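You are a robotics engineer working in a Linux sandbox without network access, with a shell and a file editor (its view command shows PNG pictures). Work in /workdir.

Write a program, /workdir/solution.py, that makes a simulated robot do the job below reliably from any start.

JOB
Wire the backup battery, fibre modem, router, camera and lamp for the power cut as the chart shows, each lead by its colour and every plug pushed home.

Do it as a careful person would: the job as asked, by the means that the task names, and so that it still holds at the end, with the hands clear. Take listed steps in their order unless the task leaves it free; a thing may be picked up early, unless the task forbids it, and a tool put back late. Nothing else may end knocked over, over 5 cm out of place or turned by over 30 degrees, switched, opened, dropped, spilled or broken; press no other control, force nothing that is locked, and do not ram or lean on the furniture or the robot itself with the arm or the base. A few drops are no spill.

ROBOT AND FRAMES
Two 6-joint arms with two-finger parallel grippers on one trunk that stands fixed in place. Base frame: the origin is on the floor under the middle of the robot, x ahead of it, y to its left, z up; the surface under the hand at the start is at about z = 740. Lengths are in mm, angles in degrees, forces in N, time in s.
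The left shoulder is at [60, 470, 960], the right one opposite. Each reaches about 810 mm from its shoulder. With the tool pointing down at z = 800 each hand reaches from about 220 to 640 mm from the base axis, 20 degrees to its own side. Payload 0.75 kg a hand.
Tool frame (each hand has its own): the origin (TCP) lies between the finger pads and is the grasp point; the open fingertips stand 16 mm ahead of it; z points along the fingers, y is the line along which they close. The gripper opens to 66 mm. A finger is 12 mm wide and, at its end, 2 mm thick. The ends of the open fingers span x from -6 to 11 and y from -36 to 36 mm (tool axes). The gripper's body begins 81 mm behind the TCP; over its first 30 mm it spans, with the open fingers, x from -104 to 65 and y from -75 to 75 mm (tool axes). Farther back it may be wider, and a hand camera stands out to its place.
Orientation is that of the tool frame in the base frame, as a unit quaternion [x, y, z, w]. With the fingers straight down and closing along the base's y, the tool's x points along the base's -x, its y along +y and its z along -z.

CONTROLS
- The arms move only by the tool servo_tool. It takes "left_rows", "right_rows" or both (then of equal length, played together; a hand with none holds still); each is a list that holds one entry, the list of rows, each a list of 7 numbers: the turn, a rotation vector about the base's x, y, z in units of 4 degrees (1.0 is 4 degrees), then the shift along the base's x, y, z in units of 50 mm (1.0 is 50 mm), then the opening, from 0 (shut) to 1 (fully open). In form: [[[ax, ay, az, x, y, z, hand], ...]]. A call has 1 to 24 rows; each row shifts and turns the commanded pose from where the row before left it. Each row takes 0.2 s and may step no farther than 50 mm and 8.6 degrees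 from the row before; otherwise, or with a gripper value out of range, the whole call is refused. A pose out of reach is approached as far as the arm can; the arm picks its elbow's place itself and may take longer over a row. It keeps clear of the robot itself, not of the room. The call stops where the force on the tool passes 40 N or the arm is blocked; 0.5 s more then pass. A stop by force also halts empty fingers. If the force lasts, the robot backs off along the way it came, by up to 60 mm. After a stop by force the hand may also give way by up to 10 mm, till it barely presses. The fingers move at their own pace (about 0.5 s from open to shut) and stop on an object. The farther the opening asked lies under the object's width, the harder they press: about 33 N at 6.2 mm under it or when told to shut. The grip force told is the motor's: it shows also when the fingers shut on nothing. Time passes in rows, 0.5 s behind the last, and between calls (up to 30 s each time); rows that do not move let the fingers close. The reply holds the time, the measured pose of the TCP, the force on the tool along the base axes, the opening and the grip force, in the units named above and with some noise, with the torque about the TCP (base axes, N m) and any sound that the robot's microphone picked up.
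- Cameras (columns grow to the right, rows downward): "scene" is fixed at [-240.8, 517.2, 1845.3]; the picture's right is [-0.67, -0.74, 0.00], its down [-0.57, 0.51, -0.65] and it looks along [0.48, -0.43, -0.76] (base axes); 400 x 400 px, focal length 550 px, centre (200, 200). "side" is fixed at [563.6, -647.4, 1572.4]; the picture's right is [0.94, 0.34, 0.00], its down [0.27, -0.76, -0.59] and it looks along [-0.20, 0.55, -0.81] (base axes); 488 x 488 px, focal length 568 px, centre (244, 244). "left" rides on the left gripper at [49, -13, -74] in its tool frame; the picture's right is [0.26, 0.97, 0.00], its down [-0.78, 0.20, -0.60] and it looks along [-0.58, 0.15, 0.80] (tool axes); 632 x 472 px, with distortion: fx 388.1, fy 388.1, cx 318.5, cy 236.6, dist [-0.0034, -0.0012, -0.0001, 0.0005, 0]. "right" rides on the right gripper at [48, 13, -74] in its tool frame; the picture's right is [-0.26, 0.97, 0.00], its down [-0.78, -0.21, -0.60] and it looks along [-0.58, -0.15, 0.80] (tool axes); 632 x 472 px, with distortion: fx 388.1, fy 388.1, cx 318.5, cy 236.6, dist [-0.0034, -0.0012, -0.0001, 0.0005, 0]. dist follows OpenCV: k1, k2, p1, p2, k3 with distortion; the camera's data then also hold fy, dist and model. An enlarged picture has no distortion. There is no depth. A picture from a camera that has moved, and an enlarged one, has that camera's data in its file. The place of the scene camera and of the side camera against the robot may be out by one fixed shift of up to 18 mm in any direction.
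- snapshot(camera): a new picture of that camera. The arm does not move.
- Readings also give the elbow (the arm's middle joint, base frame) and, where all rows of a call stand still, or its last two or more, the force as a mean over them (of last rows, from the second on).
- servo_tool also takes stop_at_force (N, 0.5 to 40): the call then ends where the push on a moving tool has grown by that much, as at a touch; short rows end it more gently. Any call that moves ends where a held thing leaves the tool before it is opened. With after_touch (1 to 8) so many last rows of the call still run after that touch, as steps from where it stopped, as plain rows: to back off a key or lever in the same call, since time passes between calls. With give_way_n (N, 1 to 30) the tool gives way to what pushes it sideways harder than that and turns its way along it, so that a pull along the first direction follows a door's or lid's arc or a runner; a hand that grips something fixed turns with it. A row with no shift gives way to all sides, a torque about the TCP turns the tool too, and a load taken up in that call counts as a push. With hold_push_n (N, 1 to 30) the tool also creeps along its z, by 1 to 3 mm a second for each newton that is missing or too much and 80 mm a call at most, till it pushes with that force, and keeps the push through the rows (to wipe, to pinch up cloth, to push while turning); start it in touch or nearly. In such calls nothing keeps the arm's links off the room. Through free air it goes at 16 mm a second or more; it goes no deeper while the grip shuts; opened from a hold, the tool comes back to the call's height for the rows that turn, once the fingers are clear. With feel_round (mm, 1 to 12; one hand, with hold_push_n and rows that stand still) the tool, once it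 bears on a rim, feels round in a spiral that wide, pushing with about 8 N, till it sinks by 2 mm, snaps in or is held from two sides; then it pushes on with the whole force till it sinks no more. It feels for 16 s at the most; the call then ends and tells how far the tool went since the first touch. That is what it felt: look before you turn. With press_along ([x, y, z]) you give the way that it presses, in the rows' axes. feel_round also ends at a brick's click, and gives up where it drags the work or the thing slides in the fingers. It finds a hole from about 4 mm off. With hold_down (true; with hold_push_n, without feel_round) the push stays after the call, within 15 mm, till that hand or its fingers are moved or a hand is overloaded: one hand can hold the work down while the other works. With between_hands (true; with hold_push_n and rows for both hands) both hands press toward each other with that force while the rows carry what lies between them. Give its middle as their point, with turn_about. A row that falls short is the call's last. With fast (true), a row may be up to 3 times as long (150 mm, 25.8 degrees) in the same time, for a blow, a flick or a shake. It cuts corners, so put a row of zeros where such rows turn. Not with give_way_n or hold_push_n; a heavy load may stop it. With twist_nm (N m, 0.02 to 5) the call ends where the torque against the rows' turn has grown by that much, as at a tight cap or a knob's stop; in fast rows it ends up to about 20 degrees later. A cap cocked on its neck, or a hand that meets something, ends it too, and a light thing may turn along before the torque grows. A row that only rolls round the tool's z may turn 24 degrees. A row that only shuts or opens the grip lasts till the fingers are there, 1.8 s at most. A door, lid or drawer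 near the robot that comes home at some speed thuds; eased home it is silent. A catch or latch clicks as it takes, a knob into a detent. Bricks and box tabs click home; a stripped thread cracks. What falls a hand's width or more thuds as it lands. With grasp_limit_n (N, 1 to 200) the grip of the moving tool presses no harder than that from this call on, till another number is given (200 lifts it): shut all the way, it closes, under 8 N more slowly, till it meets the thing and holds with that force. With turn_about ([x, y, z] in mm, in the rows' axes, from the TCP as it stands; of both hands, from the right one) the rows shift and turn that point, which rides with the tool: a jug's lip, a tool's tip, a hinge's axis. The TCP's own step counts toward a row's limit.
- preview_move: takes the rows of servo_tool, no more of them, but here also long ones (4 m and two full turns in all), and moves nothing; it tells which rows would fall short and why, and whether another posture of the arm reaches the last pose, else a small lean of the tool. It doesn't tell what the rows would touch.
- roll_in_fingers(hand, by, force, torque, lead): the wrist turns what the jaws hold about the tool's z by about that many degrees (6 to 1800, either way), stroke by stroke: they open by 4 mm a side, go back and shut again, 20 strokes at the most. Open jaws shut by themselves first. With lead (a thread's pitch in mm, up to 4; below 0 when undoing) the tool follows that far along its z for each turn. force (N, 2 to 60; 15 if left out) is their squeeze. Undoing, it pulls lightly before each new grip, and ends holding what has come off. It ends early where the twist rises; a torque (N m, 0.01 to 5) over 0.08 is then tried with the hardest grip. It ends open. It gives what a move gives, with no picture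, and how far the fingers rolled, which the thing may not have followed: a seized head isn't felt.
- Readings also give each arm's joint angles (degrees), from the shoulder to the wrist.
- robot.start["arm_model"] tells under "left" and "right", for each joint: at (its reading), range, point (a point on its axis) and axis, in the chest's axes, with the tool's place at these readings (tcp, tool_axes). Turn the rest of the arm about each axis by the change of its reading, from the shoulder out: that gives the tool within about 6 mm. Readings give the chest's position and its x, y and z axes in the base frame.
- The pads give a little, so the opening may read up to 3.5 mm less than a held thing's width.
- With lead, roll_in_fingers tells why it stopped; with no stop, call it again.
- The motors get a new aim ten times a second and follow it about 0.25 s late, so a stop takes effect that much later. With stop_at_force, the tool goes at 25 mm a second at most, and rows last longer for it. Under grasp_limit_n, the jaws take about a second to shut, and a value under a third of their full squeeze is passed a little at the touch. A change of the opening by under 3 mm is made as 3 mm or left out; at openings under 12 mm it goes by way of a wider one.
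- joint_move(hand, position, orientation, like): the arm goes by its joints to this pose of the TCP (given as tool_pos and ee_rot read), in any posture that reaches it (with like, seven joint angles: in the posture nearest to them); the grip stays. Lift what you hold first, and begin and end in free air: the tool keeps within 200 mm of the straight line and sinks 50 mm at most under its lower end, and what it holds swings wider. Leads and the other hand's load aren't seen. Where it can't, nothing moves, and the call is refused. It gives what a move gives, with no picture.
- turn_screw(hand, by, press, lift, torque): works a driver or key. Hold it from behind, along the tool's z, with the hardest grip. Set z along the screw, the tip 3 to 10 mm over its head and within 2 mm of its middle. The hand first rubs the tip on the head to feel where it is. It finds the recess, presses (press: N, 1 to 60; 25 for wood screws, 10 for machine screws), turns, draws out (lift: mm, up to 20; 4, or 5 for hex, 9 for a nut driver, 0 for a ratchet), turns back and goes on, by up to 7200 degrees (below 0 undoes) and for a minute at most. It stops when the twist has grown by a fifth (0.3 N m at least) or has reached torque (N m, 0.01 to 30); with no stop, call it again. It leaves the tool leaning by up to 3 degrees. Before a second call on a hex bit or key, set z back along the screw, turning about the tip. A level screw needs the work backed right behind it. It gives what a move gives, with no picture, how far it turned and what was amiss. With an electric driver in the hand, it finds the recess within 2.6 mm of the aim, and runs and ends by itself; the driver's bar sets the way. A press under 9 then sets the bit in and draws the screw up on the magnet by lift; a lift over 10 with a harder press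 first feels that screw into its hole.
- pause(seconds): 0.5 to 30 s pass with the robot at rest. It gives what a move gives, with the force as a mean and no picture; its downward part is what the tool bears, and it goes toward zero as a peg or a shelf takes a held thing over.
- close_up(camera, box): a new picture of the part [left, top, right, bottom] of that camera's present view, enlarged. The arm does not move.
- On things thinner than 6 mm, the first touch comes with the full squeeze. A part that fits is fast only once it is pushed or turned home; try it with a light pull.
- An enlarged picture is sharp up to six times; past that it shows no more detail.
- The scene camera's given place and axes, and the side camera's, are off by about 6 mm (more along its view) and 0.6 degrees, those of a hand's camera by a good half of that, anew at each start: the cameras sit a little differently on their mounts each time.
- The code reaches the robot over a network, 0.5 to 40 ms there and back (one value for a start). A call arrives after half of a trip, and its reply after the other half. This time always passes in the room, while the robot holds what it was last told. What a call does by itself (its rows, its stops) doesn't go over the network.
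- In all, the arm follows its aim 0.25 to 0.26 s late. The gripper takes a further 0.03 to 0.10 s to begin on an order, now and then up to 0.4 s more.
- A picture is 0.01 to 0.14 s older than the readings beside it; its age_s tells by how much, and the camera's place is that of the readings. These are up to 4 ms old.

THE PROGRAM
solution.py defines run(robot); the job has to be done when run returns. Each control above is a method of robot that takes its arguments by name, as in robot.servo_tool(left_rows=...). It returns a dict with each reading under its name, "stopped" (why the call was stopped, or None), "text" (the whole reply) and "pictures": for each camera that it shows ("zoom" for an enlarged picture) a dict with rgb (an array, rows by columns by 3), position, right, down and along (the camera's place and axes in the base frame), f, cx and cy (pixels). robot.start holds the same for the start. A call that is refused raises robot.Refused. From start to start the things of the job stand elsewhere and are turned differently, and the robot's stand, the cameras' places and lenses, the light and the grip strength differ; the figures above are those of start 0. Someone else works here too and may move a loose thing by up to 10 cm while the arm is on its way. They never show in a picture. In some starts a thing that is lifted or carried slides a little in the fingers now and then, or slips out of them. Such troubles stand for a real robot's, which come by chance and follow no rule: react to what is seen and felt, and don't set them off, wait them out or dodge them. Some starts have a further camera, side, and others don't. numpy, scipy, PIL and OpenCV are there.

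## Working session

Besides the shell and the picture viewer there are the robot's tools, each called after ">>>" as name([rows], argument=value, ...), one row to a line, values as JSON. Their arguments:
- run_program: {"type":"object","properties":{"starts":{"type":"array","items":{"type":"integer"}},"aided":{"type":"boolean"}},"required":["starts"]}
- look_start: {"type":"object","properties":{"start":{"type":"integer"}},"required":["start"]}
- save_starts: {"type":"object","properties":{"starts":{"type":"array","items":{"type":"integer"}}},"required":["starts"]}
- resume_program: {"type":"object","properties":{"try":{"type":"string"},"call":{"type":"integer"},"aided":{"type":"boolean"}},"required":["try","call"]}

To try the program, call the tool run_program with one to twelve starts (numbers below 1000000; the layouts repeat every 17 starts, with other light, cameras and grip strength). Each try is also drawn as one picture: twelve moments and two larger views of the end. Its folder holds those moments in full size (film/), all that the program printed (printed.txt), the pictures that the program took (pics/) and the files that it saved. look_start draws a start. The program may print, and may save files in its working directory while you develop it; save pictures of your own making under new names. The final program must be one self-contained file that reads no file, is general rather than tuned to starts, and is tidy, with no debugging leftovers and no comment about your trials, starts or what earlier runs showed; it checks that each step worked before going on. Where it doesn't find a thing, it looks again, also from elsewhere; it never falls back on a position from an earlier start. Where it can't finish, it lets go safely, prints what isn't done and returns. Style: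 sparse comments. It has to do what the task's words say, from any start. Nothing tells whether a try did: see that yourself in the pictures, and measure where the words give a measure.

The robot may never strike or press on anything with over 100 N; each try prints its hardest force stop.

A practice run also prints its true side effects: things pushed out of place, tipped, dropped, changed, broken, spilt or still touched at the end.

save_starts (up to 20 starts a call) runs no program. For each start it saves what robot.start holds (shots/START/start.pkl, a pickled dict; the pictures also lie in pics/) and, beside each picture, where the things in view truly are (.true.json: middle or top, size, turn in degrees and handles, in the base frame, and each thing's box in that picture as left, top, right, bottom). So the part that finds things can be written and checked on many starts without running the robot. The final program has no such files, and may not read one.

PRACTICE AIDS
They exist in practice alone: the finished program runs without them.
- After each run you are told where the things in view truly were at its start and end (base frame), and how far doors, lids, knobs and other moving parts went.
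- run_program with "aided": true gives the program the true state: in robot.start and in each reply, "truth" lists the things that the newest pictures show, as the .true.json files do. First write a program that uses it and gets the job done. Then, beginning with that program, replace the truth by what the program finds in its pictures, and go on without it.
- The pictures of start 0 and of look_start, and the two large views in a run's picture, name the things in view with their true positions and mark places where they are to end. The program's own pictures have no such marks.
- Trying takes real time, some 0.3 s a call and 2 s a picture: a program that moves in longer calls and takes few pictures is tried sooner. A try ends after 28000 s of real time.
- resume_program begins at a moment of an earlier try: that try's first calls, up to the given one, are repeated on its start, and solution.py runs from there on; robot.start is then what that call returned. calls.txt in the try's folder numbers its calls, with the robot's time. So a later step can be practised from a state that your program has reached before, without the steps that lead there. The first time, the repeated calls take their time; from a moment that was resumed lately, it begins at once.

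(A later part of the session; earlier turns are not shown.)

```bash
cd /workdir && timeout 500 python3 sm.py 033 | cut -c1-200 | head -150
```

```text
== 033_start54 y~yyb~bbgg^g~ggw~wwr~rrBB t2475 calls 1196 gaps -0.9..1.3
   485 LAM gre c60 r 12,30,0;6 UNPLUG i81 p81 g12.0 heard: pop pull-19 sh0.0 sh0.0 sh0.0 None:LAMP5VNone
   717 BAC whi c35 r 42,30,0,0,0,6 LAY i89 p92 g2.3 DRAWN
   1133 ROU blu c8 l 12,35,0;6 i83 p99 g12.7 h100 s0.5* F14 x13.8 YAWCAMERA5V:-7
== 033_start55 b~bby~yywwggg'g'g^g~gg~gggg~gB~BBr~rrg~g'gg'g~gg'gg~g'g'g'gg~gg' t5372 calls 2401 gaps -1.2..1.2
   603 BAC gre c2 r 12,25,0;6 i82 p89 g16.0 h16 !! 619 the green plug has slipped
   649 BAC gre c43 r 42,10,0,0,0,3 RELAY i70 ROLL -31 0 !! 651 there is no room to take the green plug
   672 BAC gre c76 r 31,30,30,0.3,0,3 RELAY i68 ROLL 44 -14 !! 674 the green plug is not where it was
   689 LAM gre c61 r 12,35,0;6 UNPLUG i37 p37 g11.8 heard: pop pull-25 sh0.0 sh0.0 sh0.0 None:LAMP5VNone
   751 BAC gre c46 r 5,30,0;6 LAY i82 ROLL 17 0 p95 g15.8
   798 BAC gre c12 r 9,35,0;6 i99 ROLL 25 None p87 g17.6 !! 808 the green plug lies askew
   876 BAC gre c14 r 12,25,0;6 i85 ROLL 18 None p98 g16.0 h50 s1.5 s0.7 F12 x-2.4 pull-4 h54 s0.2 F12 x-1.8 pull-4 h55 s0.5 F12 x-2.1 pull-4 h54 s0.4 F12 x-1.8 pull-4 h56 s0.7 F12 x-1.7 pull-4 h62 s1.
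    sh0.0 sh0.0 sh0.0 None:BACKUPUSBBNone
   1073 LAM gre c37 r 16,35,0;3 i97 ROLL 21 None p100 g14.1 !! 1083 the green plug lies askew
   1104 BAC gre c64 r 5,30,0;6 LAY i82 ROLL 21 0 p95 g17.8
   1151 BAC gre c19 r 16,20,0;3 i100 ROLL 22 None p96 g18.1 !! 1161 the green plug lies askew
   1508 LAM gre c63 r 12,10,0;6 LAY i81 ROLL 24 0 p100 g12.0
   1555 LAM gre c26 r 12,10,0,4.3,0,6 RELAY i80 p88 g11.8
   1593 LAM gre c33 r 9,40,0;6 i72 ROLL 27 None !! 1594 the right arm was held up: out of reach
    RESYNC
   1614 LAM gre c10 r 12,10,0;6 RELAY i75 ROLL 26 0 p99 g13.7
   1698 LAM gre c28 r 12,30,0;6 i82 p56 g12.0 h35 s0.5 F12 x0.7 pull-4 h79 !! 1736 the right wrist would have to swing round
    sh0.0 sh0.0 sh0.0 None:LAMP5VNone
   1769 LAM gre c13 r 18,10,0;6 RELAY i73 ROLL 28 0 p100 g13.9
   1806 LAM gre c28 r 12,35,0;6 i83 p47 g12.0 h36 s0.2 F32 x11.6 pull-10 h28 s0.5 F3 x11.6 pull-10 h28 s0.3 F3 x11.7 pull-10 h28 s0.3 F3 x10.9 pull-10 h28 s0.3 F3 x10.8 pull-10 h24 s0.4 F5 x15.3 pull-
    sh0.0 sh0.0 sh0.0 None:LAMP5VNone
   1990 LAM gre c93 r 18,10,0;6 LAY i77 ROLL -27 0 p70 g14.1
   2036 LAM gre c20 r 30,10,0,0.3,0,6 RELAY i85 ROLL 21 0
   2038 LAM gre c20 r 30,10,0,0.3,0,6 RELAY i42 p52 g4.6
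   2076 LAM gre c13 r 18,10,0;6 RELAY i92 p63 g11.8
   2113 LAM gre c32 r 9,30,0;6 i81 p52 g11.8 h42 !! 2129 the right wrist would have to swing round
    sh0.0 sh0.0 sh0.0 None:LAMP5VNone !! 2161 there is no room to take the green plug
   2225 BAC gre c32 r 16,40,0;6 i84 ROLL 20 None p90 g16.2 h22 s2.8 s1.9 s3.1 F12 x-5.9 pull-4 h25 s1.8 s2.7 s3.2 F12 x-5.5 pull-4 h40 s0.7 F12 x-1.9 pull-4 h47 s0.5* F18 x11.1
   2383 LAM gre c13 r 18,-10,0;6 RELAY i83 ROLL 29 0 p96 g14.3
   Traceback (most recent call last):
   File "solution.py", line 1868, in run
   File "solution.py", line 1743, in run
   File "solution.py", line 1717, in wire
   File "solution.py", line 1691, in next_step
   File "solution.py", line 1516, in lay_down
   File "solution.py", line 1505, in let_go
   File "solution.py", line 344, in grip
   File "solution.py", line 273, in send
   File "solution.py", line 1770, in call
   if self.calls > CALL_CAP: raise RuntimeError('call cap')
   RuntimeError: call cap
== 033_start56 w~wwy'y'y'y~yyyg~ggb~bbbr~rrBB t3117 calls 1611 gaps -1.0..1.2
   280 FIB yel c55 l 31,20,-40,0.3,0,3 RELAY i75 ROLL 90 45
   285 FIB yel c29 l 31,40,-20,0.3,0,6 RELAY i91 ROLL -68 45
   290 FIB yel c5 l 12,10,0;6 RELAY i72 p81 g13.0
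   375 ROU yel c31 l 12,25,0;3 i79 p92 g13.0 h96 s0.6 F24 x9.2 held-up pull-25 h98 s0.8 F30 x8.7 held-up pull-28 h99 !! 467 the yellow plug has slipped
    RESYNC sh0.0 sh0.0 sh0.0 None:ROUTERWANNone
   500 FIB yel c3 l 12,25,0;6 i72 p95 g13.0 h97 s1.5 s0.7 F54 x10.7 pull-22 h96 s1.0 s0.9 F30 x9.8 held-up pull-28 h98 s1.1 s0.3 F12 x1.2 pull-4 h100 s0.4 F12 x0.6 pull-4 h100 s0.5 F12 x1.4 pull-7 h10
   1090 ROU bla c2 l 12,25,0;6 i69 p65 g10.8 h95 s0.6 F36 x9.2 held-up pull-16 h94 s0.5 F30 x7.5 held-up pull-13 h98 s1.1 s1.0 s0.4 F28 x7.9 held-up pull-13 h87 !! 1228 the black plug has slipped
    RESYNC sh0.0 sh0.0 sh0.1 None:ROUTER12VNone
== 033_start57 w~wwg~g~g'g'g'g'g'y~yyb~bbB~BBrrg'g'g'g'g'g'g'g'g'g'g'g'g'g'g' t3736 calls 1996 gaps -1.2..1.0
   193 CAM whi c6 r 12,20,0;6 i94 p100 g12.0 h94 s0.9 s0.6 F12 x-0.4 pull-4 h93 s0.7* F14 x6.0
   280 BAC gre c20 r 18,10,-15;6 LAY i89 p100 g0.0 !! 290 the fingers did not shut on the sides of the green plug
   357 BAC gre c39 r 31,20,40,0.3,0,3 RELAY i94 ROLL -90 -45 p100 g2.5 !! 367 the fingers did not shut on the sides of the green plug
    !! 387 there is no room to take the green plug
    !! 405 there is no room to take the green plug
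   423 BAC gre c46 r 31,20,-30,0.3,0,6 RELAY i83 ROLL -83 45 p47 g2.9 !! 433 the fingers did not shut on the sides of the green plug
   457 LAM gre c43 r 31,30,-40,0.3,0,3 RELAY i96 ROLL -90 45 p100 g2.1 !! 467 the fingers did not shut on the sides of the green plug
    !! 491 there is no room to take the green plug
   509 LAM gre c55 r 31,30,-40,0.3,0,3 RELAY i96 ROLL -90 45 p100 g2.3 !! 519 the fingers did not shut on the sides of the green plug
    !! 543 there is no room to take the green plug
   561 LAM gre c67 r 31,30,-40,0.3,0,3 RELAY i97 ROLL -90 45 p100 g2.1 !! 571 the fingers did not shut on the sides of the green plug
    !! 595 there is no room to take the green plug
   1233 LAM gre c79 r 31,30,-40,0.3,0,3 RELAY i96 ROLL -90 45 p96 g2.3 !! 1243 the fingers did not shut on the sides of the green plug
   1263 LAM gre c91 r 31,30,-40,0.3,0,3 RELAY i97 ROLL -90 45 p97 g2.3 !! 1273 the fingers did not shut on the sides of the green plug
   1293 LAM gre c103 r 31,30,-40,0.3,0,3 RELAY i98 ROLL -89 45 p96 g2.5 !! 1303 the fingers did not shut on the sides of the green plug
   1323 LAM gre c115 r 31,30,-40,0.3,0,3 RELAY i99 ROLL -89 45 p100 g2.1 !! 1333 the fingers did not shut on the sides of the green plug
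   1374 LAM gre c127 r 31,30,-40,0.3,0,3 RELAY i95 ROLL -89 45 p98 g2.1 !! 1384 the fingers did not shut on the sides of the green plug
   1424 LAM gre c139 r 31,30,-40,0.3,0,3 RELAY i96 ROLL -90 45 p100 g2.1 !! 1434 the fingers did not shut on the sides of the green plug
    OUT2.9 p86 g12.9 F26 x12.2 held-up heard: pop pull-16 h100 s0.2* F16 x13.1 RESYNC
   1543 LAM gre c151 r 31,30,-40,0.3,0,3 RELAY i99 ROLL -89 45 p100 g2.3 !! 1553 the fingers did not shut on the sides of the green plug
   1593 LAM gre c163 r 31,30,-40,0.3,0,3 RELAY i97 ROLL -90 45 p98 g2.3 !! 1603 the fingers did not shut on the sides of the green plug
   1643 LAM gre c175 r 31,30,-40,0.3,0,3 RELAY i96 ROLL -90 45 p100 g2.5 !! 1653 the fingers did not shut on the sides of the green plug
    !! 1693 there is no room to take the green plug
   1711 LAM gre c187 r 31,30,-40,0.3,0,3 RELAY i99 ROLL -89 45 p100 g2.3 !! 1721 the fingers did not shut on the sides of the green plug
   1761 LAM gre c199 r 31,30,-40,0.3,0,3 RELAY i99 ROLL -90 45 p100 g2.3 !! 1771 the fingers did not shut on the sides of the green plug
   1811 LAM gre c211 r 31,30,-40,0.3,0,3 RELAY i98 ROLL -90 45 p100 g2.5 !! 1821 the fingers did not shut on the sides of the green plug
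   1861 LAM gre c223 r 31,30,-40,0.3,0,3 RELAY i99 ROLL -90 45 p100 g2.3 !! 1871 the fingers did not shut on the sides of the green plug
   1912 LAM gre c235 r 31,30,-40,0.3,0,3 RELAY i99 ROLL -90 45 p98 g1.9 !! 1922 the fingers did not shut on the sides of the green plug
   1962 LAM gre c248 r 31,30,-40,0.3,0,3 RELAY i98 ROLL -89 45 p100 g2.5 !! 1972 the fingers did not shut on the sides of the green plug
   not done: the green plug for BACKUP USB B
   not done: the green plug for LAMP 5V
== 033_start58 yyr~rrrw~wwwb~bbg'g'g'g'g'g'g'g'g'g'g'g'g'g'g'g'g'g'g'g'g'g'g'g'g'g'g'g'g'g'g'g'B~BB'Bg'g'g'g'g'g'g'g'g~g~gg t4490 calls 1934 gaps -1.8..0.8
   248 BAC red c12 r 12,25,-10;6 i85 p100 g10.5 h97 s0.1 F22 x6.4 held-up pull-22 h100 s0.6 F24 x6.8 held-up pull-13 h100 !! 330 the red plug has slipped
    RESYNC sh0.0 sh0.0 sh0.0 None:BACKUP9VNone
   364 BAC red c9 r 9,30,0;6 i90 p100 g10.8 h98 s0.5 F24 x7.2 held-up pull-16 h100 s1.2 s0.3 F20 x6.3 held-up pull-22 h100 s0.2* F20 x6.3 held-up RESYNC
   604 BAC whi c3 r 12,25,0;6 i76 p100 g15.9 h94 s0.2 F24 x4.1 held-up pull-7 h97 s0.3 F26 x3.8 pull-7 h100 s0.8 F12 x0.5 pull-4 h100 s0.3 F24 x3.1 pull-7 h100 s0.5 F26 x3.3 pull-7 h100 !! 761 the whi
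    RESYNC sh0.0 sh0.0 sh0.0 None:BACKUPUSBANone
   1100 BAC gre c57 r 31,30,-40,0.3,0,3 RELAY i81 ROLL -89 45
   1102 BAC gre c10 r 12,10,0;6 RELAY i82
   1104 BAC gre c55 r 31,30,-40,0.3,0,3 RELAY i65 ROLL -88 45 !! 1106 it is not clear how the green plug lies
   1125 BAC gre c69 r 31,30,-40,0.3,0,3 RELAY i81 ROLL -89 45
   1128 BAC gre c10 r 12,10,0;6 RELAY i87
   1130 BAC gre c67 r 31,30,-40,0.3,0,3 RELAY i66 ROLL -88 45 !! 1132 it is not clear how the green plug lies
   1150 BAC gre c71 r 31,40,-40,0.3,0,3 RELAY i80 ROLL 87 45
   1153 BAC gre c10 r 12,10,0;6 RELAY i48
   1155 BAC gre c55 r 31,20,-30,0.3,0,6 RELAY i66 ROLL -82 45 !! 1157 it is not clear how the green plug lies
   1176 BAC gre c75 r 31,40,-40,0.3,0,3 RELAY i80 ROLL -88 45
   1179 BAC gre c10 r 12,10,0;6 RELAY i80
   1181 BAC gre c75 r 31,40,-40,0.3,0,3 RELAY i61 ROLL -88 45 !! 1183 it is not clear how the green plug lies
   1218 BAC gre c89 r 31,40,-40,0.3,0,3 RELAY i79 ROLL 87 45 !! 1221 the green plug is not where it was
   1240 BAC gre c105 r 31,30,-40,0.3,0,3 RELAY i80 ROLL -89 45
   1243 BAC gre c10 r 12,10,0;6 RELAY i87
   1245 BAC gre c103 r 31,30,-40,0.3,0,3 RELAY i61 ROLL -89 45 !! 1247 it is not clear how the green plug lies
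   1265 BAC gre c109 r 31,40,-40,0.3,0,3 RELAY i81 ROLL 87 45
   1268 BAC gre c10 r 12,10,0;6 RELAY i62
   1270 BAC gre c91 r 31,20,-30,0.3,0,6 RELAY i62 ROLL -83 45 !! 1272 it is not clear how the green plug lies
   1290 BAC gre c120 r 31,40,-40,0.3,0,3 RELAY i81 ROLL 86 45 !! 1293 the green plug is not where it was
   1312 BAC gre c127 r 31,40,-40,0.3,0,3 RELAY i81 ROLL -89 45
   1314 BAC gre c10 r 12,10,0;6 RELAY i51
   1316 BAC gre c127 r 31,40,-40,0.3,0,3 RELAY i60 ROLL -89 45 !! 1318 it is not clear how the green plug lies
   1337 BAC gre c141 r 31,30,-40,0.3,0,3 RELAY i82 ROLL -89 45
   1340 BAC gre c10 r 12,10,0;6 RELAY i56
   1342 BAC gre c139 r 31,30,-40,0.3,0,3 RELAY i66 ROLL -88 45 !! 1344 it is not clear how the green plug lies
   1362 BAC gre c151 r 31,30,-40,0.3,0,3 RELAY i83 ROLL 87 45
   1364 BAC gre c10 r 12,10,0;6 RELAY i57 ROLL 33 0
   1366 BAC gre c153 r 31,30,-40,0.3,0,3 RELAY i71 ROLL 86 45 !! 1368 it is not clear how the green plug lies
   1386 BAC gre c157 r 31,40,-40,0.3,0,3 RELAY i80 ROLL 86 45
   1389 BAC gre c10 r 12,10,0;6 RELAY i48
   1391 BAC gre c136 r 31,20,-30,0.3,0,6 RELAY i66 ROLL -81 45 !! 1393 it is not clear how the green plug lies
   1526 ROU blu c11 l 12,10,0;6 RELAY i91 p100 g12.7
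   1621 BAC gre c171 r 31,30,-40,0.3,0,3 RELAY i80 ROLL -89 45
   1624 BAC gre c10 r 12,10,0;6 RELAY i77
   1626 BAC gre c168 r 31,30,-40,0.3,0,3 RELAY i66 ROLL -88 45 !! 1628 it is not clear how the green plug lies
   1646 BAC gre c176 r 31,40,-40,0.3,0,3 RELAY i79 ROLL 87 45
   1649 BAC gre c10 r 12,10,0;6 RELAY i49
   1651 BAC gre c156 r 31,20,-30,0.3,0,6 RELAY i66 ROLL -80 45 !! 1653 it is not clear how the green plug lies
   1671 BAC gre c182 r 31,40,-40,0.3,0,3 RELAY i82 ROLL 87 45 !! 1674 the green plug is not where it was
   1692 BAC gre c191 r 31,40,-40,0.3,0,3 RELAY i79 ROLL 86 45 !! 1695 the green plug is not where it was
   1733 BAC gre c330 r 12,10,0,4.3,0,6 LAY i65 p60 g17.3 DRAWN !! 1747 the right arm was held up: stopped in row 3 (right hand):
    held-up RESYNC
   1769 LAM gre c52 r 12,10,0;6 LAY i93 ROLL 26 0 p100 g14.0
== 033_start59 yywwb~bbr~rr'rg~g~ggBB'B t2067 calls 1062 gaps -1.1..1.1
   592 BAC red c23 r 12,10,0,4.3,0,6 RELAY i89 p100 g10.6
   962 CAM blu c15 r 12,10,-15;6 RELAY i85 p100 g14.5
== 033_start60 yyyyb~bbw~wwwr~rrg~g~gg'gBBB t2767 calls 1374 gaps -1.1..1.0
   145 ROU yel c6 l 12,25,0;3 i88 p99 g13.0 h73 !! 161 the yellow plug has slipped
   188 ROU yel c13 l 16,20,0;6 i82 p95 g12.7 h100 s1.0 s0.7 F12 x1.1 pull-4 h100 s0.8 F26 x6.7 held-up pull-22 h100 !! 270 the yellow plug has slipped
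    RESYNC sh0.0 sh0.0 sh0.0 None:ROUTERWANNone
   580 CAM whi c2 r 12,25,0;6 i79 p100 g11.8 h93 s0.8 F12 x0.7 pull-4 h83 !! 618 the white plug has slipped
    sh0.0 sh0.1 sh0.0 None:CAMERA5VNone
   1085 BAC gre c19 r 42,10,0,0,0,6 RELAY i82 p86 g2.3
   1122 BAC gre c2 r 12,25,0;6 i82 p100 g15.9 h99 s0.4 F12 x0.5 pull-4 h92 s0.1* F16 x9.6
   1267 CAM blu c2 r 12,25,0;6 i80 p100 g12.7 h100 !! 1283 the blue plug has slipped
== 033_start61 ww'wyyb~bbg~g~gg^g~ggg^ggg^gr~rr^rrB~BB'Bg^gg^gg^g'g'g'g'g'g'g'g~g~g t4938 calls 2401 gaps -1.5..0.9
```

```bash
cd /workdir && timeout 500 python3 sm.py 033 | cut -c1-230 | tail -n +150
```

```text
== 033_start61 ww'wyyb~bbg~g~gg^g~ggg^ggg^gr~rr^rrB~BB'Bg^gg^gg^g'g'g'g'g'g'g'g~g~g t4938 calls 2401 gaps -1.5..0.9
   142 BAC whi c25 r 42,10,-15,0,0,6 RELAY i83 p100 g3.0
   240 FIB yel c5 l 12,25,0;6 i84 p100 g12.7 h98 s0.3 F12 x1.3 pull-7 h100 s0.7 F12 x1.2 pull-4 h100 s0.8 F12 x-0.4 pull-4 h100 s0.2* F18 x12.6
   700 LAM gre c15 r 12,40,0;6 i83 p100 g11.9 h85 s1.0 s0.1* F16 x5.9 !! 747 the right arm was held up: out of reach
    RESYNC
   764 LAM gre c63 r 12,40,0;6 UNPLUG i85 p85 g11.9 heard: pop pull-22 sh0.0 sh0.0 sh0.0 None:LAMP5VNone
   930 LAM gre c16 r 12,40,0;6 i85 ROLL 25 None p100 g14.0 !! 941 the green plug lies askew
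   959 BAC gre c7 r 12,25,0;6 UNPLUG i100 p100 g15.9 heard: pop pull-19 sh0.0 sh0.0 sh0.0 None:BACKUPUSBBNone
   1075 LAM gre c27 r 9,40,0;6 i87 ROLL 25 None p100 g13.5 !! 1086 the green plug lies askew
   1104 BAC gre c5 r 12,25,0;6 UNPLUG i100 p100 g15.9 heard: pop pull-19 sh0.0 sh0.0 sh0.0 None:BACKUPUSBBNone
   1269 BAC red c8 r 12,25,0;6 i92 p100 g10.5 h100 s0.1* F24 x10.2 !! 1328 no loose plug can be taken
    !! 1343 no loose plug can be taken
    !! 1358 no loose plug can be taken
   1373 BAC red c33 r 12,25,0;6 UNPLUG i93 p93 g10.5 heard: pop pull-25 sh0.0 sh0.0 sh0.0 None:BACKUP9VNone
   1676 ROU blu c38 r 42,10,0,0,0,6 RELAY i81 p100 g2.4 DRAWN
   1769 BAC gre c5 r 12,25,0;6 UNPLUG i82 p82 g15.9 heard: pop pull-22 sh0.0 sh0.0 sh0.0 None:BACKUPUSBBNone
   1886 BAC gre c4 r 12,25,0;6 UNPLUG i78 p78 g15.9 heard: pop pull-19 sh0.0 sh0.0 sh0.0 None:BACKUPUSBBNone
   1945 BAC gre c9 r 12,25,0;6 i83 p100 g15.9 h92 s1.0 s0.1* F18 x10.7 !! 2012 there is no room to take the green plug
   2027 BAC gre c4 r 12,25,0;6 UNPLUG i76 p76 g15.9 heard: pop pull-25 sh0.0 sh0.0 sh0.0 None:BACKUPUSBBNone
   2088 LAM gre c30 r 31,20,-30,0.3,0,6 RELAY i74 ROLL -80 45 p54 g2.4 !! 2098 the fingers did not shut on the sides of the green plug
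   2118 BAC gre c26 r 31,20,30,0.3,0,6 RELAY i84 ROLL 84 -45 p93 g5.9
   2156 BAC gre c22 r 31,20,30,0.3,0,6 RELAY i93 ROLL 64 -34 p100 g5.1
   2195 BAC gre c22 r 31,20,30,0.3,0,6 RELAY i93 ROLL 61 -31 p100 g5.7
   2234 BAC gre c23 r 31,20,30,0.3,0,6 RELAY i92 ROLL 61 -31 p100 g5.4
   2273 BAC gre c24 r 31,20,30,0.3,0,6 RELAY i87 ROLL 58 -28 p100 g5.4
   2312 BAC gre c14 r 31,20,0,0.3,0,6 RELAY i85 ROLL 55 -45 p100 g5.4
   2349 BAC gre c4 r 12,10,0;6 LAY i77 ROLL 25 0
   2351 BAC gre c4 r 12,10,0;6 LAY i100 ROLL -28 0 p100 g18.4
   Traceback (most recent call last):
   File "solution.py", line 1868, in run
   File "solution.py", line 1743, in run
   File "solution.py", line 1717, in wire
   File "solution.py", line 1684, in next_step
   File "solution.py", line 1671, in take
   File "solution.py", line 1422, in hover
   File "solution.py", line 356, in zoom
   File "solution.py", line 1770, in call
   if self.calls > CALL_CAP: raise RuntimeError('call cap')
   RuntimeError: call cap
== 033_start62 y~yyy'yy^yyw'wwr~rr^r'rr^rrg~gg'ggb~bbB~BB t4392 calls 2090 gaps -0.8..1.0
   137 FIB yel c2 l 12,25,0;6 i77 p92 g12.9 h99 s0.3 F12 x2.2 pull-4 h97 s0.4* F24 x12.9
   222 ROU yel c2 l 12,25,0;6 i83 p94 g12.9 h97 s1.0 s0.1 F24 x7.9 held-up pull-13 h96 s0.4 F26 x3.0 pull-7 h98 s0.5 F12 x0.5 pull-4 h100 s0.4 F12 x1.1 pull-4 h100 s0.5 F26 x3.6 pull-7 h100 !! 382 the yellow plug has slipped
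    RESYNC sh0.0 sh0.0 sh0.0 None:ROUTERWANNone
   414 ROU yel c13 r 12,-10,0;6 RELAY i83 p97 g12.9
   450 ROU yel c9 l 9,30,0;6 i76 p89 g12.9 h97 s0.5 F26 x10.9 held-up pull-19 h91 s0.6 F28 x10.3 held-up pull-25 h97 s1.0 s0.9 s0.5 F28 x3.5 held-up pull-7 h98 s0.9 s0.7 F22 x3.0 pull-7 h96 !! 623 the yellow plug has slipped
    RESYNC sh0.0 sh0.0 sh0.0 None:ROUTERWANNone
   653 FIB yel c49 l 12,20,0;6 UNPLUG i6 p6 g12.9 heard: pop pull-22 sh0.0 sh0.0 sh0.0 None:FIBRELANNone
   831 CAM whi c13 r 12,10,15;6 RELAY i83 p100 g12.2
   1086 FIB red c104 l 12,25,0;6 UNPLUG i84 p84 g10.6 heard: pop pull-19 sh0.0 sh0.0 sh0.0 None:FIBRE9VNone
   1143 BAC red c13 r 5,10,0;6 RELAY i61 p86 g10.6
   1180 BAC red c2 r 12,25,0;6 i82 p100 g10.6 h98 s0.0* F14 x10.9 !! 1234 no loose plug can be taken
    !! 1249 no loose plug can be taken
    !! 1264 no loose plug can be taken
   1279 BAC red c34 r 12,25,0;6 UNPLUG i83 p83 g10.6 heard: pop pull-16 sh0.0 sh0.0 sh0.0 None:BACKUP9VNone
   1561 LAM gre c10 r 12,-10,0;6 RELAY i88 p94 g11.9
   1599 LAM gre c22 r 12,35,0;6 i79 p100 g11.9 !! 1615 the right arm was held up: out of reach
    RESYNC
   1878 CAM blu c133 r 18,10,0;3 LAY i81 p93 g12.9 DRAWN
   1926 ROU blu c2 r 12,25,0;6 i81 p100 g12.9 h76 s0.5 F26 x10.6 held-up pull-19 h83 s0.3* F20 x15.0 RESYNC
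   2022 CAM blu c14 r 12,35,0;6 i80 p100 g12.9 h97 s0.4* F20 x13.4 YAWLAMP5V:-11
== 033_start63 y~yyw~w~wwwg~ggb~bbr~rrBB t2633 calls 1318 gaps -1.1..1.2
   358 CAM whi c2 r 12,25,0;6 i86 p90 g11.9 h81 s0.4 F12 x-1.9 pull-4 h88 s0.7* F14 x3.3
   438 BAC whi c2 r 12,25,0;6 i80 p89 g15.7 h100 s1.1 s0.9 s0.9 F18 x4.3 held-up pull-7 h100 !! 497 the white plug has slipped
    RESYNC sh0.0 sh0.0 sh0.0 None:BACKUPUSBANone
   987 BAC red c4 l 12,30,0;6 i100 p100 g10.8 h92 s0.9* F18 x5.6 held-up RESYNC
   1167 ROU blu c2 l 12,25,0;6 i82 p100 g12.9 h93 s1.2 s0.3* F16 x13.2 OUT2.7 p81 g12.9 F32 x12.6 held-up heard: pop pull-19 h93 s0.3* F14 x13.5 RESYNC
== 033_start64 w~w~wwy~yyb~bbg~g~ggBBrr'r t2437 calls 1150 gaps -0.9..1.2
   87 BAC whi c15 r 12,10,-15;3 LAY i80 p97 g16.1 !! 98 the right arm was held up: stopped in row 6 (right hand): t
    RESYNC
   396 ROU yel c2 l 12,25,0;6 i71 p87 g12.7 h95 s0.6* F24 x12.1 held-up RESYNC
   593 ROU bla c9 r 12,25,0;6 i74 p72 g10.8 h100 s0.3* F18 x6.9 held-up RESYNC
   1044 FIB red c15 l 12,-10,15;6 RELAY i84 p99 g10.2
== 033_start65 w~wwwy~yyg~g~ggr~rrB~BBbb t2548 calls 1138 gaps -0.8..1.5
   132 CAM whi c2 r 12,25,0;6 i81 p99 g11.8 h92 !! 148 the white plug has slipped
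   734 BAC red c25 r 12,25,0;3 i100 p100 g10.3 DRAWN h98 s0.5* F20 x9.5
```

```bash
cd /workdir && cat src/e_table.py
```

```text
COLOURS = list(LEAD_LENGTHS)
UNSEEN, SHADED, BARE = -3, -2, -1
ROUNDING = 1.5
WOOD_TINT = np.float32([1, .58, .32])
HELD_SPREAD = np.array([1.2, .4, .7, 2, 3, 1.5])
LYING_SPREAD = np.array([3, 3, 1.5, 3, 3, 8])
HOVER_SPREAD = np.array([2, 2, 2, 4, 5, 4])
SEATED_SPREAD = np.array([6, .8, .5, 1, 2, 3])
FIT_REACHES = (4, 2.5, 1.5, .8)
ZONE = (-278, -3, -500, 410)


def disc(radius):
    return cv2.getStructuringElement(cv2.MORPH_ELLIPSE, (2 * radius + 1,) * 2)


def zone_grid(height):
    x, y = np.meshgrid(np.arange(ZONE[0], ZONE[1]), np.arange(ZONE[2], ZONE[3]), indexing='ij')
    return np.stack([x, y, np.full(x.shape, height)], -1).astype(float)


def colourfulness(rgb, colour, wood):
    """Above zero where a pixel is more like a lead of that colour than like wood of that brightness."""
    red, green, blue = np.moveaxis(np.log(rgb + 8.), -1, 0)
    light = red - np.log(wood + 8.)
    if colour == 'black':
        return np.minimum(-light - .6, np.minimum(.5 + red - green, .5 + red - blue))
    if colour == 'white':
        return np.minimum(np.minimum(blue - red + .5, light - .1), np.minimum(.2 + red - green, .25 + red - blue))
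    if colour == 'yellow':
        overexposed = rgb[..., 1] > 246
        return np.minimum(np.minimum(green - blue - np.where(overexposed, .2, .65), .29 - abs(red - green)), light + .1)
    if colour == 'red':
        return np.minimum(red - green - 1, light + .4)
    return np.minimum(blue - red - .35, blue - green) if colour == 'blue' else np.minimum(green - red - .2, green - blue)


def label_table(view, board, most_slant=1.5):
    """A picture as a map of the table at 1 mm a cell: the index of a lead's colour, BARE or UNSEEN."""
    grid = board.pose(zone_grid(5))
    rgb = view.sample(view.rgb, grid).astype(np.float32)
    free = 1 - view.finger_mask(1.5)
    for socket in board.filled:
        around = board.mouth(socket)(corners((-34, 0, -11, 11, -8, 8)))
        if view.camera.local(around)[:, 2].min() > 20:
            cv2.fillConvexPoly(free, cv2.convexHull(view.pixels(around).round().astype(np.int32)), 0)
    free[:2] = free[-2:] = free[:, :2] = free[:, -2:] = 0
    ray = grid - view.camera.p
    seen = (view.sample(free, grid) > 0) & (np.linalg.norm(ray, axis=-1) < most_slant * -ray[..., 2])
    seen &= grid[..., 0] > ROBOT_BODY[1] + 15
    red = rgb[..., 0] + 8
    wooden, wood = (seen & like_wood(rgb)).astype(np.float32), np.full(red.shape, view.wood + 8, np.float32)
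    for size in (30, 9):
        wooden *= red > .6 * wood
        wood = (cv2.GaussianBlur(red * wooden, (0, 0), size) + wood * .02) / (cv2.GaussianBlur(wooden, (0, 0), size) + .02)
    scores = np.array([colourfulness(rgb, colour, wood - 8) for colour in COLOURS])
    labels = np.where(seen, np.where(scores.max(0) > 0, scores.argmax(0), BARE), UNSEEN).astype(np.int8)
    contrast, black = np.linalg.norm(rgb - wood[..., None] * WOOD_TINT, axis=-1), labels == COLOURS.index('black')
    for index in range(len(COLOURS)):
        own = labels == index
        labels[own & (contrast < .5 * cv2.dilate(contrast * own, disc(2)))] = BARE
    distance = cv2.distanceTransform(((labels < 0) | black).astype(np.uint8), cv2.DIST_L2, 3)
    redness = np.where(black, red / (rgb[..., 2] + 8), 9).astype(np.float32)
    neutral = cv2.dilate(cv2.erode((redness < 1.8).astype(np.uint8), np.ones((2, 2))), disc(1)) > 0
    brown = cv2.erode(redness, disc(3)) > 2.3
    labels[black & ((distance < 4.5) & ~neutral | (distance < 11.5) & brown)] = SHADED
    return labels


def plug_template(kind, yaw, radius):
    """Weights for a plug seen from above, about the middle of its body: positive on it, negative around it."""
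    length, width, _ = KINDS[kind].body
    x, y = np.mgrid[-radius:radius + 1, -radius:radius + 1]
    along, across = np.moveaxis(np.stack([x, y], -1) @ heading(yaw)[:2, :2], -1, 0)
    behind = -along - length / 2
    body = (abs(along) < length / 2) & (abs(across) < width / 2 + .5)
    tail = (behind >= 0) & (behind < 16) & (abs(across) < np.where(behind < 10, 3, 2))
    around = (abs(across) < width / 2 + 7) & (along < length / 2 + 14) & (behind < 12) & ~body & ~tail
    around &= (along < 0) | (abs(across) > KINDS[kind].tip[1] / 2 + 1) | (along > length / 2 + KINDS[kind].tip[0] + 1)
    ahead = (along > length / 2 + 2) & (along < length / 2 + 16) & (abs(across) < 3)
    flanks = body & (abs(across) > 3)
    parts = (.75, flanks), (.25, tail), (-1, around), (-.1, ahead)
    return sum(weight * part / part.sum() for weight, part in parts).astype(np.float32)


# pose: at the body's front face, with x along the plug; roll: how far the plug is rolled about that x from lying flat
Plug = namedtuple('Plug', 'score colour kind pose roll', defaults=(0.,))


def height_of(plug):
    _, width, height = KINDS[plug.kind].body
    return width * abs(np.sin(np.radians(plug.roll))) + height * abs(np.cos(np.radians(plug.roll)))


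def resting(plug, **changes):
    """A plug of another kind or roll in the same place on the table."""
    other = plug._replace(**changes)
    return other._replace(pose=plug.pose.shifted(UP * (height_of(other) - height_of(plug)) / 2))


def find_plugs(labels, colour, board, radius=30):
    """The plugs of one colour on a map, best first."""
    own = labels == COLOURS.index(colour)
    doubtful = (labels == UNSEEN) | (labels >= 0) | ((labels == SHADED) & (colour == 'black'))
    evidence = np.pad(np.where(own, 1, .3 * doubtful).astype(np.float32), radius + 8, constant_values=.3)
    thick = cv2.morphologyEx(own.astype(np.uint8), cv2.MORPH_OPEN, disc(3))
    fullness = cv2.blur(thick.astype(np.float32), (13, 13))
    kinds, found = {socket.kind for socket in SOCKETS if socket.colour == colour}, []
    templates = {(kind, yaw): plug_template(kind, yaw, radius) for kind in kinds for yaw in range(-180, 180, 6)}
    for _ in range(12):
        row, column = np.unravel_index(fullness.argmax(), fullness.shape)
        if fullness[row, column] < .4:
            break
        cv2.circle(fullness, (int(column), int(row)), 14, 0, -1)
        patch = evidence[row:row + 2 * radius + 17, column:column + 2 * radius + 17]
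        matches = {key: cv2.minMaxLoc(cv2.matchTemplate(patch, template, cv2.TM_CCORR)) for key, template in templates.items()}
        (kind, yaw), (_, score, _, (right, down)) = max(matches.items(), key=lambda match: match[1][1])
        length, _, height = KINDS[kind].body
        middle = Pose([row + down - 8 + ZONE[0], column + right - 8 + ZONE[2], height / 2], heading(yaw))
        found.append(Plug(score, colour, kind, board.pose @ middle.shifted(middle.R[:, 0] * length / 2)))
    found.sort(key=lambda plug: -plug.score)
    return [plug for k, plug in enumerate(found) if plug.score > .5 and all(apart(plug, other) for other in found[:k])]


def apart(one, other):
    offset = other.pose.local(one.pose([-11, 0, 0])) + [11, 0, 0]
    return abs(offset[0]) > 19 or abs(offset[1]) > 10


def plug_parts(kind):
    """The vertices of a plug's body and of its boot; x points along the plug from the body's front face."""
    (length, width, height), rounding = KINDS[kind].body, ROUNDING
    angles = np.linspace(0, 2 * np.pi, 32, endpoint=False) + .01
    ring = np.c_[0 * angles, np.cos(angles), np.sin(angles)]
    core = (ring if KINDS[kind].round else np.sign(ring)) * [0, width / 2 - rounding, height / 2 - rounding]
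    body = [core + rounding * np.cos(slope) * ring + [end + way * rounding * (np.sin(slope) - 1), 0, 0]
            for end, way in ((0, 1), (-length, -1)) for slope in np.radians([0, 30, 60, 90])]
    return np.vstack(body), np.vstack([ring * 3.5 - [length, 0, 0], ring * 2.5 - [length + 10, 0, 0]])


def outline(view, pose, kind):
    """Points on a plug's visible outline, in its own frame, and the outward directions there in the picture."""
    parts = plug_parts(kind)
    pixels = [view.pixels(pose(part)).astype(np.float32) for part in parts]
    scale, points, normals = view.lens.focal[0] / view.camera.local(pose.p)[2], [], []
    for k, part in enumerate(parts):
        order = cv2.convexHull(pixels[k], returnPoints=False)[:, 0]
        order = np.r_[order, order[0]]
        steps = np.diff(pixels[k][order], axis=0)
        way = np.r_[0, np.cumsum(np.linalg.norm(steps, axis=1))]
        stops = np.arange(0, way[-1], .7 * scale)
        places = np.transpose([np.interp(stops, way, coordinate) for coordinate in part[order].T])
        tangents = steps[np.searchsorted(way, stops, 'right') - 1]
        other = cv2.convexHull(pixels[1 - k])
        free = np.array([cv2.pointPolygonTest(other, tuple(pixel), True) < -.8 * scale for pixel in view.pixels(pose(places))])
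        free &= places[:, 0] > -KINDS[kind].body[0] - 9
        points.append(places[free])
        normals.append(tangents[free, ::-1] * [1, -1])
    normals = np.vstack(normals)
    return np.vstack(points), normals / np.linalg.norm(normals, axis=1, keepdims=True), scale


def find_edges(view, pose, colour, kind, reach):
    """Looks across a plug's outline, up to reach mm, for the place where its colour ends."""
    points, normals, scale = outline(view, pose, kind)
    pixels, step = view.pixels(pose(points)), max(.08, .4 / scale)
    side = int(max(.5, 2 / scale) / step)
    offsets = np.arange(-int(reach / step) - side, int(reach / step) + side + 1) * step
    lines = (pixels[:, None] + normals[:, None] * offsets[:, None] * scale).astype(np.float32)
    fingers = view.finger_mask(.3, (1, -1) if colour == 'black' else (1,))
    hidden = cv2.remap(fingers, lines, None, cv2.INTER_NEAREST, borderValue=1)
    smooth = cv2.GaussianBlur(view.rgb.astype(np.float32), (0, 0), max(.7, .12 * scale))
    profiles = cv2.remap(smooth, lines, None, cv2.INTER_LINEAR)
    likeness = np.tanh(colourfulness(profiles, colour, view.wood) / .25)
    slope = np.linalg.norm(np.gradient(np.sqrt(profiles + 8), axis=1), axis=2)
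    drop = likeness[:, :-2 * side] - likeness[:, 2 * side:]
    drop[likeness[:, :-2 * side] < -.3] = 0
    merit = np.clip(drop, 0, .8) * slope[:, side:-side] * (1 - .5 * (offsets[side:-side] / reach) ** 2)
    rows, best = np.arange(len(points)), merit.argmax(1) + side
    visible = hidden[:, len(offsets) // 2] == 0
    found = visible & (drop[rows, best - side] > .35) & (hidden[rows, best] == 0)
    before, peak, after = (slope[rows, best + k] for k in (-1, 0, 1))
    shift = offsets[best] + step * np.clip((before - after) / (2 * np.minimum(before + after - 2 * peak, -1e-6)), -1, 1)
    return points[found], normals[found] / scale, (pixels + normals * shift[:, None] * scale)[found], visible.sum()


def fit_plug(views, plug, spread, reaches=FIT_REACHES, first_change=np.zeros(6)):
    """Fits a plug's outline in the pictures. Spread tells how well it is known beforehand (mm and degrees about its
    middle); the new score is the share of its outline that is seen in place."""
    middle, change = Pose([-KINDS[plug.kind].body[0] / 2, 0, 0], np.eye(3)), np.zeros(6)
    roll = Pose(np.zeros(3), heading(0, 0, plug.roll))

    def moved(change):
        return plug.pose @ middle.varied(first_change + change) @ middle.inverse()

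    def gaps(change):
        pose = moved(change) @ roll
        return [((view.pixels(pose(points)) - places) * normals).sum(1)
                for view, (points, normals, places, _) in zip(views, edges)]

    def misses(change):
        errors = np.concatenate(gaps(change)) / (.2 * reach)
        return np.r_[.5 * errors / np.sqrt(1 + errors ** 2), change / spread]

    for reach in reaches:
        edges = [find_edges(view, moved(change) @ roll, plug.colour, plug.kind, reach) for view in views]
        change = least_squares(misses, change, x_scale=spread, xtol=1e-3, ftol=1e-4).x
    score = min((abs(gap) < .45).sum() / max(edge[3], 20) for gap, edge in zip(gaps(change), edges))
    show_fit(views, plug._replace(score=score, pose=moved(change)), first_change + change, edges)  #D
    return plug._replace(score=score, pose=moved(change))


def fit_rolled(views, plug, spread, reaches):
    """Fits a plug on the table together with its roll."""
    if KINDS[plug.kind].round:
        return fit_plug(views, plug, spread, reaches)
    fitted = fit_plug(views, plug, np.r_[spread[:3], 4 if abs(plug.roll) < 10 else 12, spread[4:]], reaches)
    tilt = np.degrees(np.arctan2(*fitted.pose.R[2, 1:]))
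    return fitted._replace(pose=fitted.pose.varied(np.r_[0, 0, 0, -tilt, 0, 0]), roll=folded(plug.roll + tilt))


def fit_lying(view, plug, spread, reaches):
    """Fits a plug on the table; if that goes badly, also as rolled over in other ways."""
    best = fit_rolled([view], plug, spread, reaches)
    for roll in (0, 90, 40, -40):
        if best.score < .7 and not KINDS[plug.kind].round and abs(folded(roll - plug.roll)) > 15:
            other = fit_rolled([view], resting(plug, roll=roll), spread, reaches)
            best = other if other.score > (max(best.score + .15, .55) if roll else best.score) else best
    return best


def fit_held(view, plug):
    """Fits a plug between the fingers, where it may sit askew or have slid."""
    best = plug._replace(score=-1)
    for shift, pitch in ((0, 0), (3, 0), (-3, 0), (0, 10), (0, -10)):
        if best.score < .9:
            other = fit_plug([view], best, HELD_SPREAD, (3, 2, 1.2, .8), np.array([shift, 0, 0, 0, pitch, 0]))
            best = other if other.score > best.score + .06 else best
    return best
```

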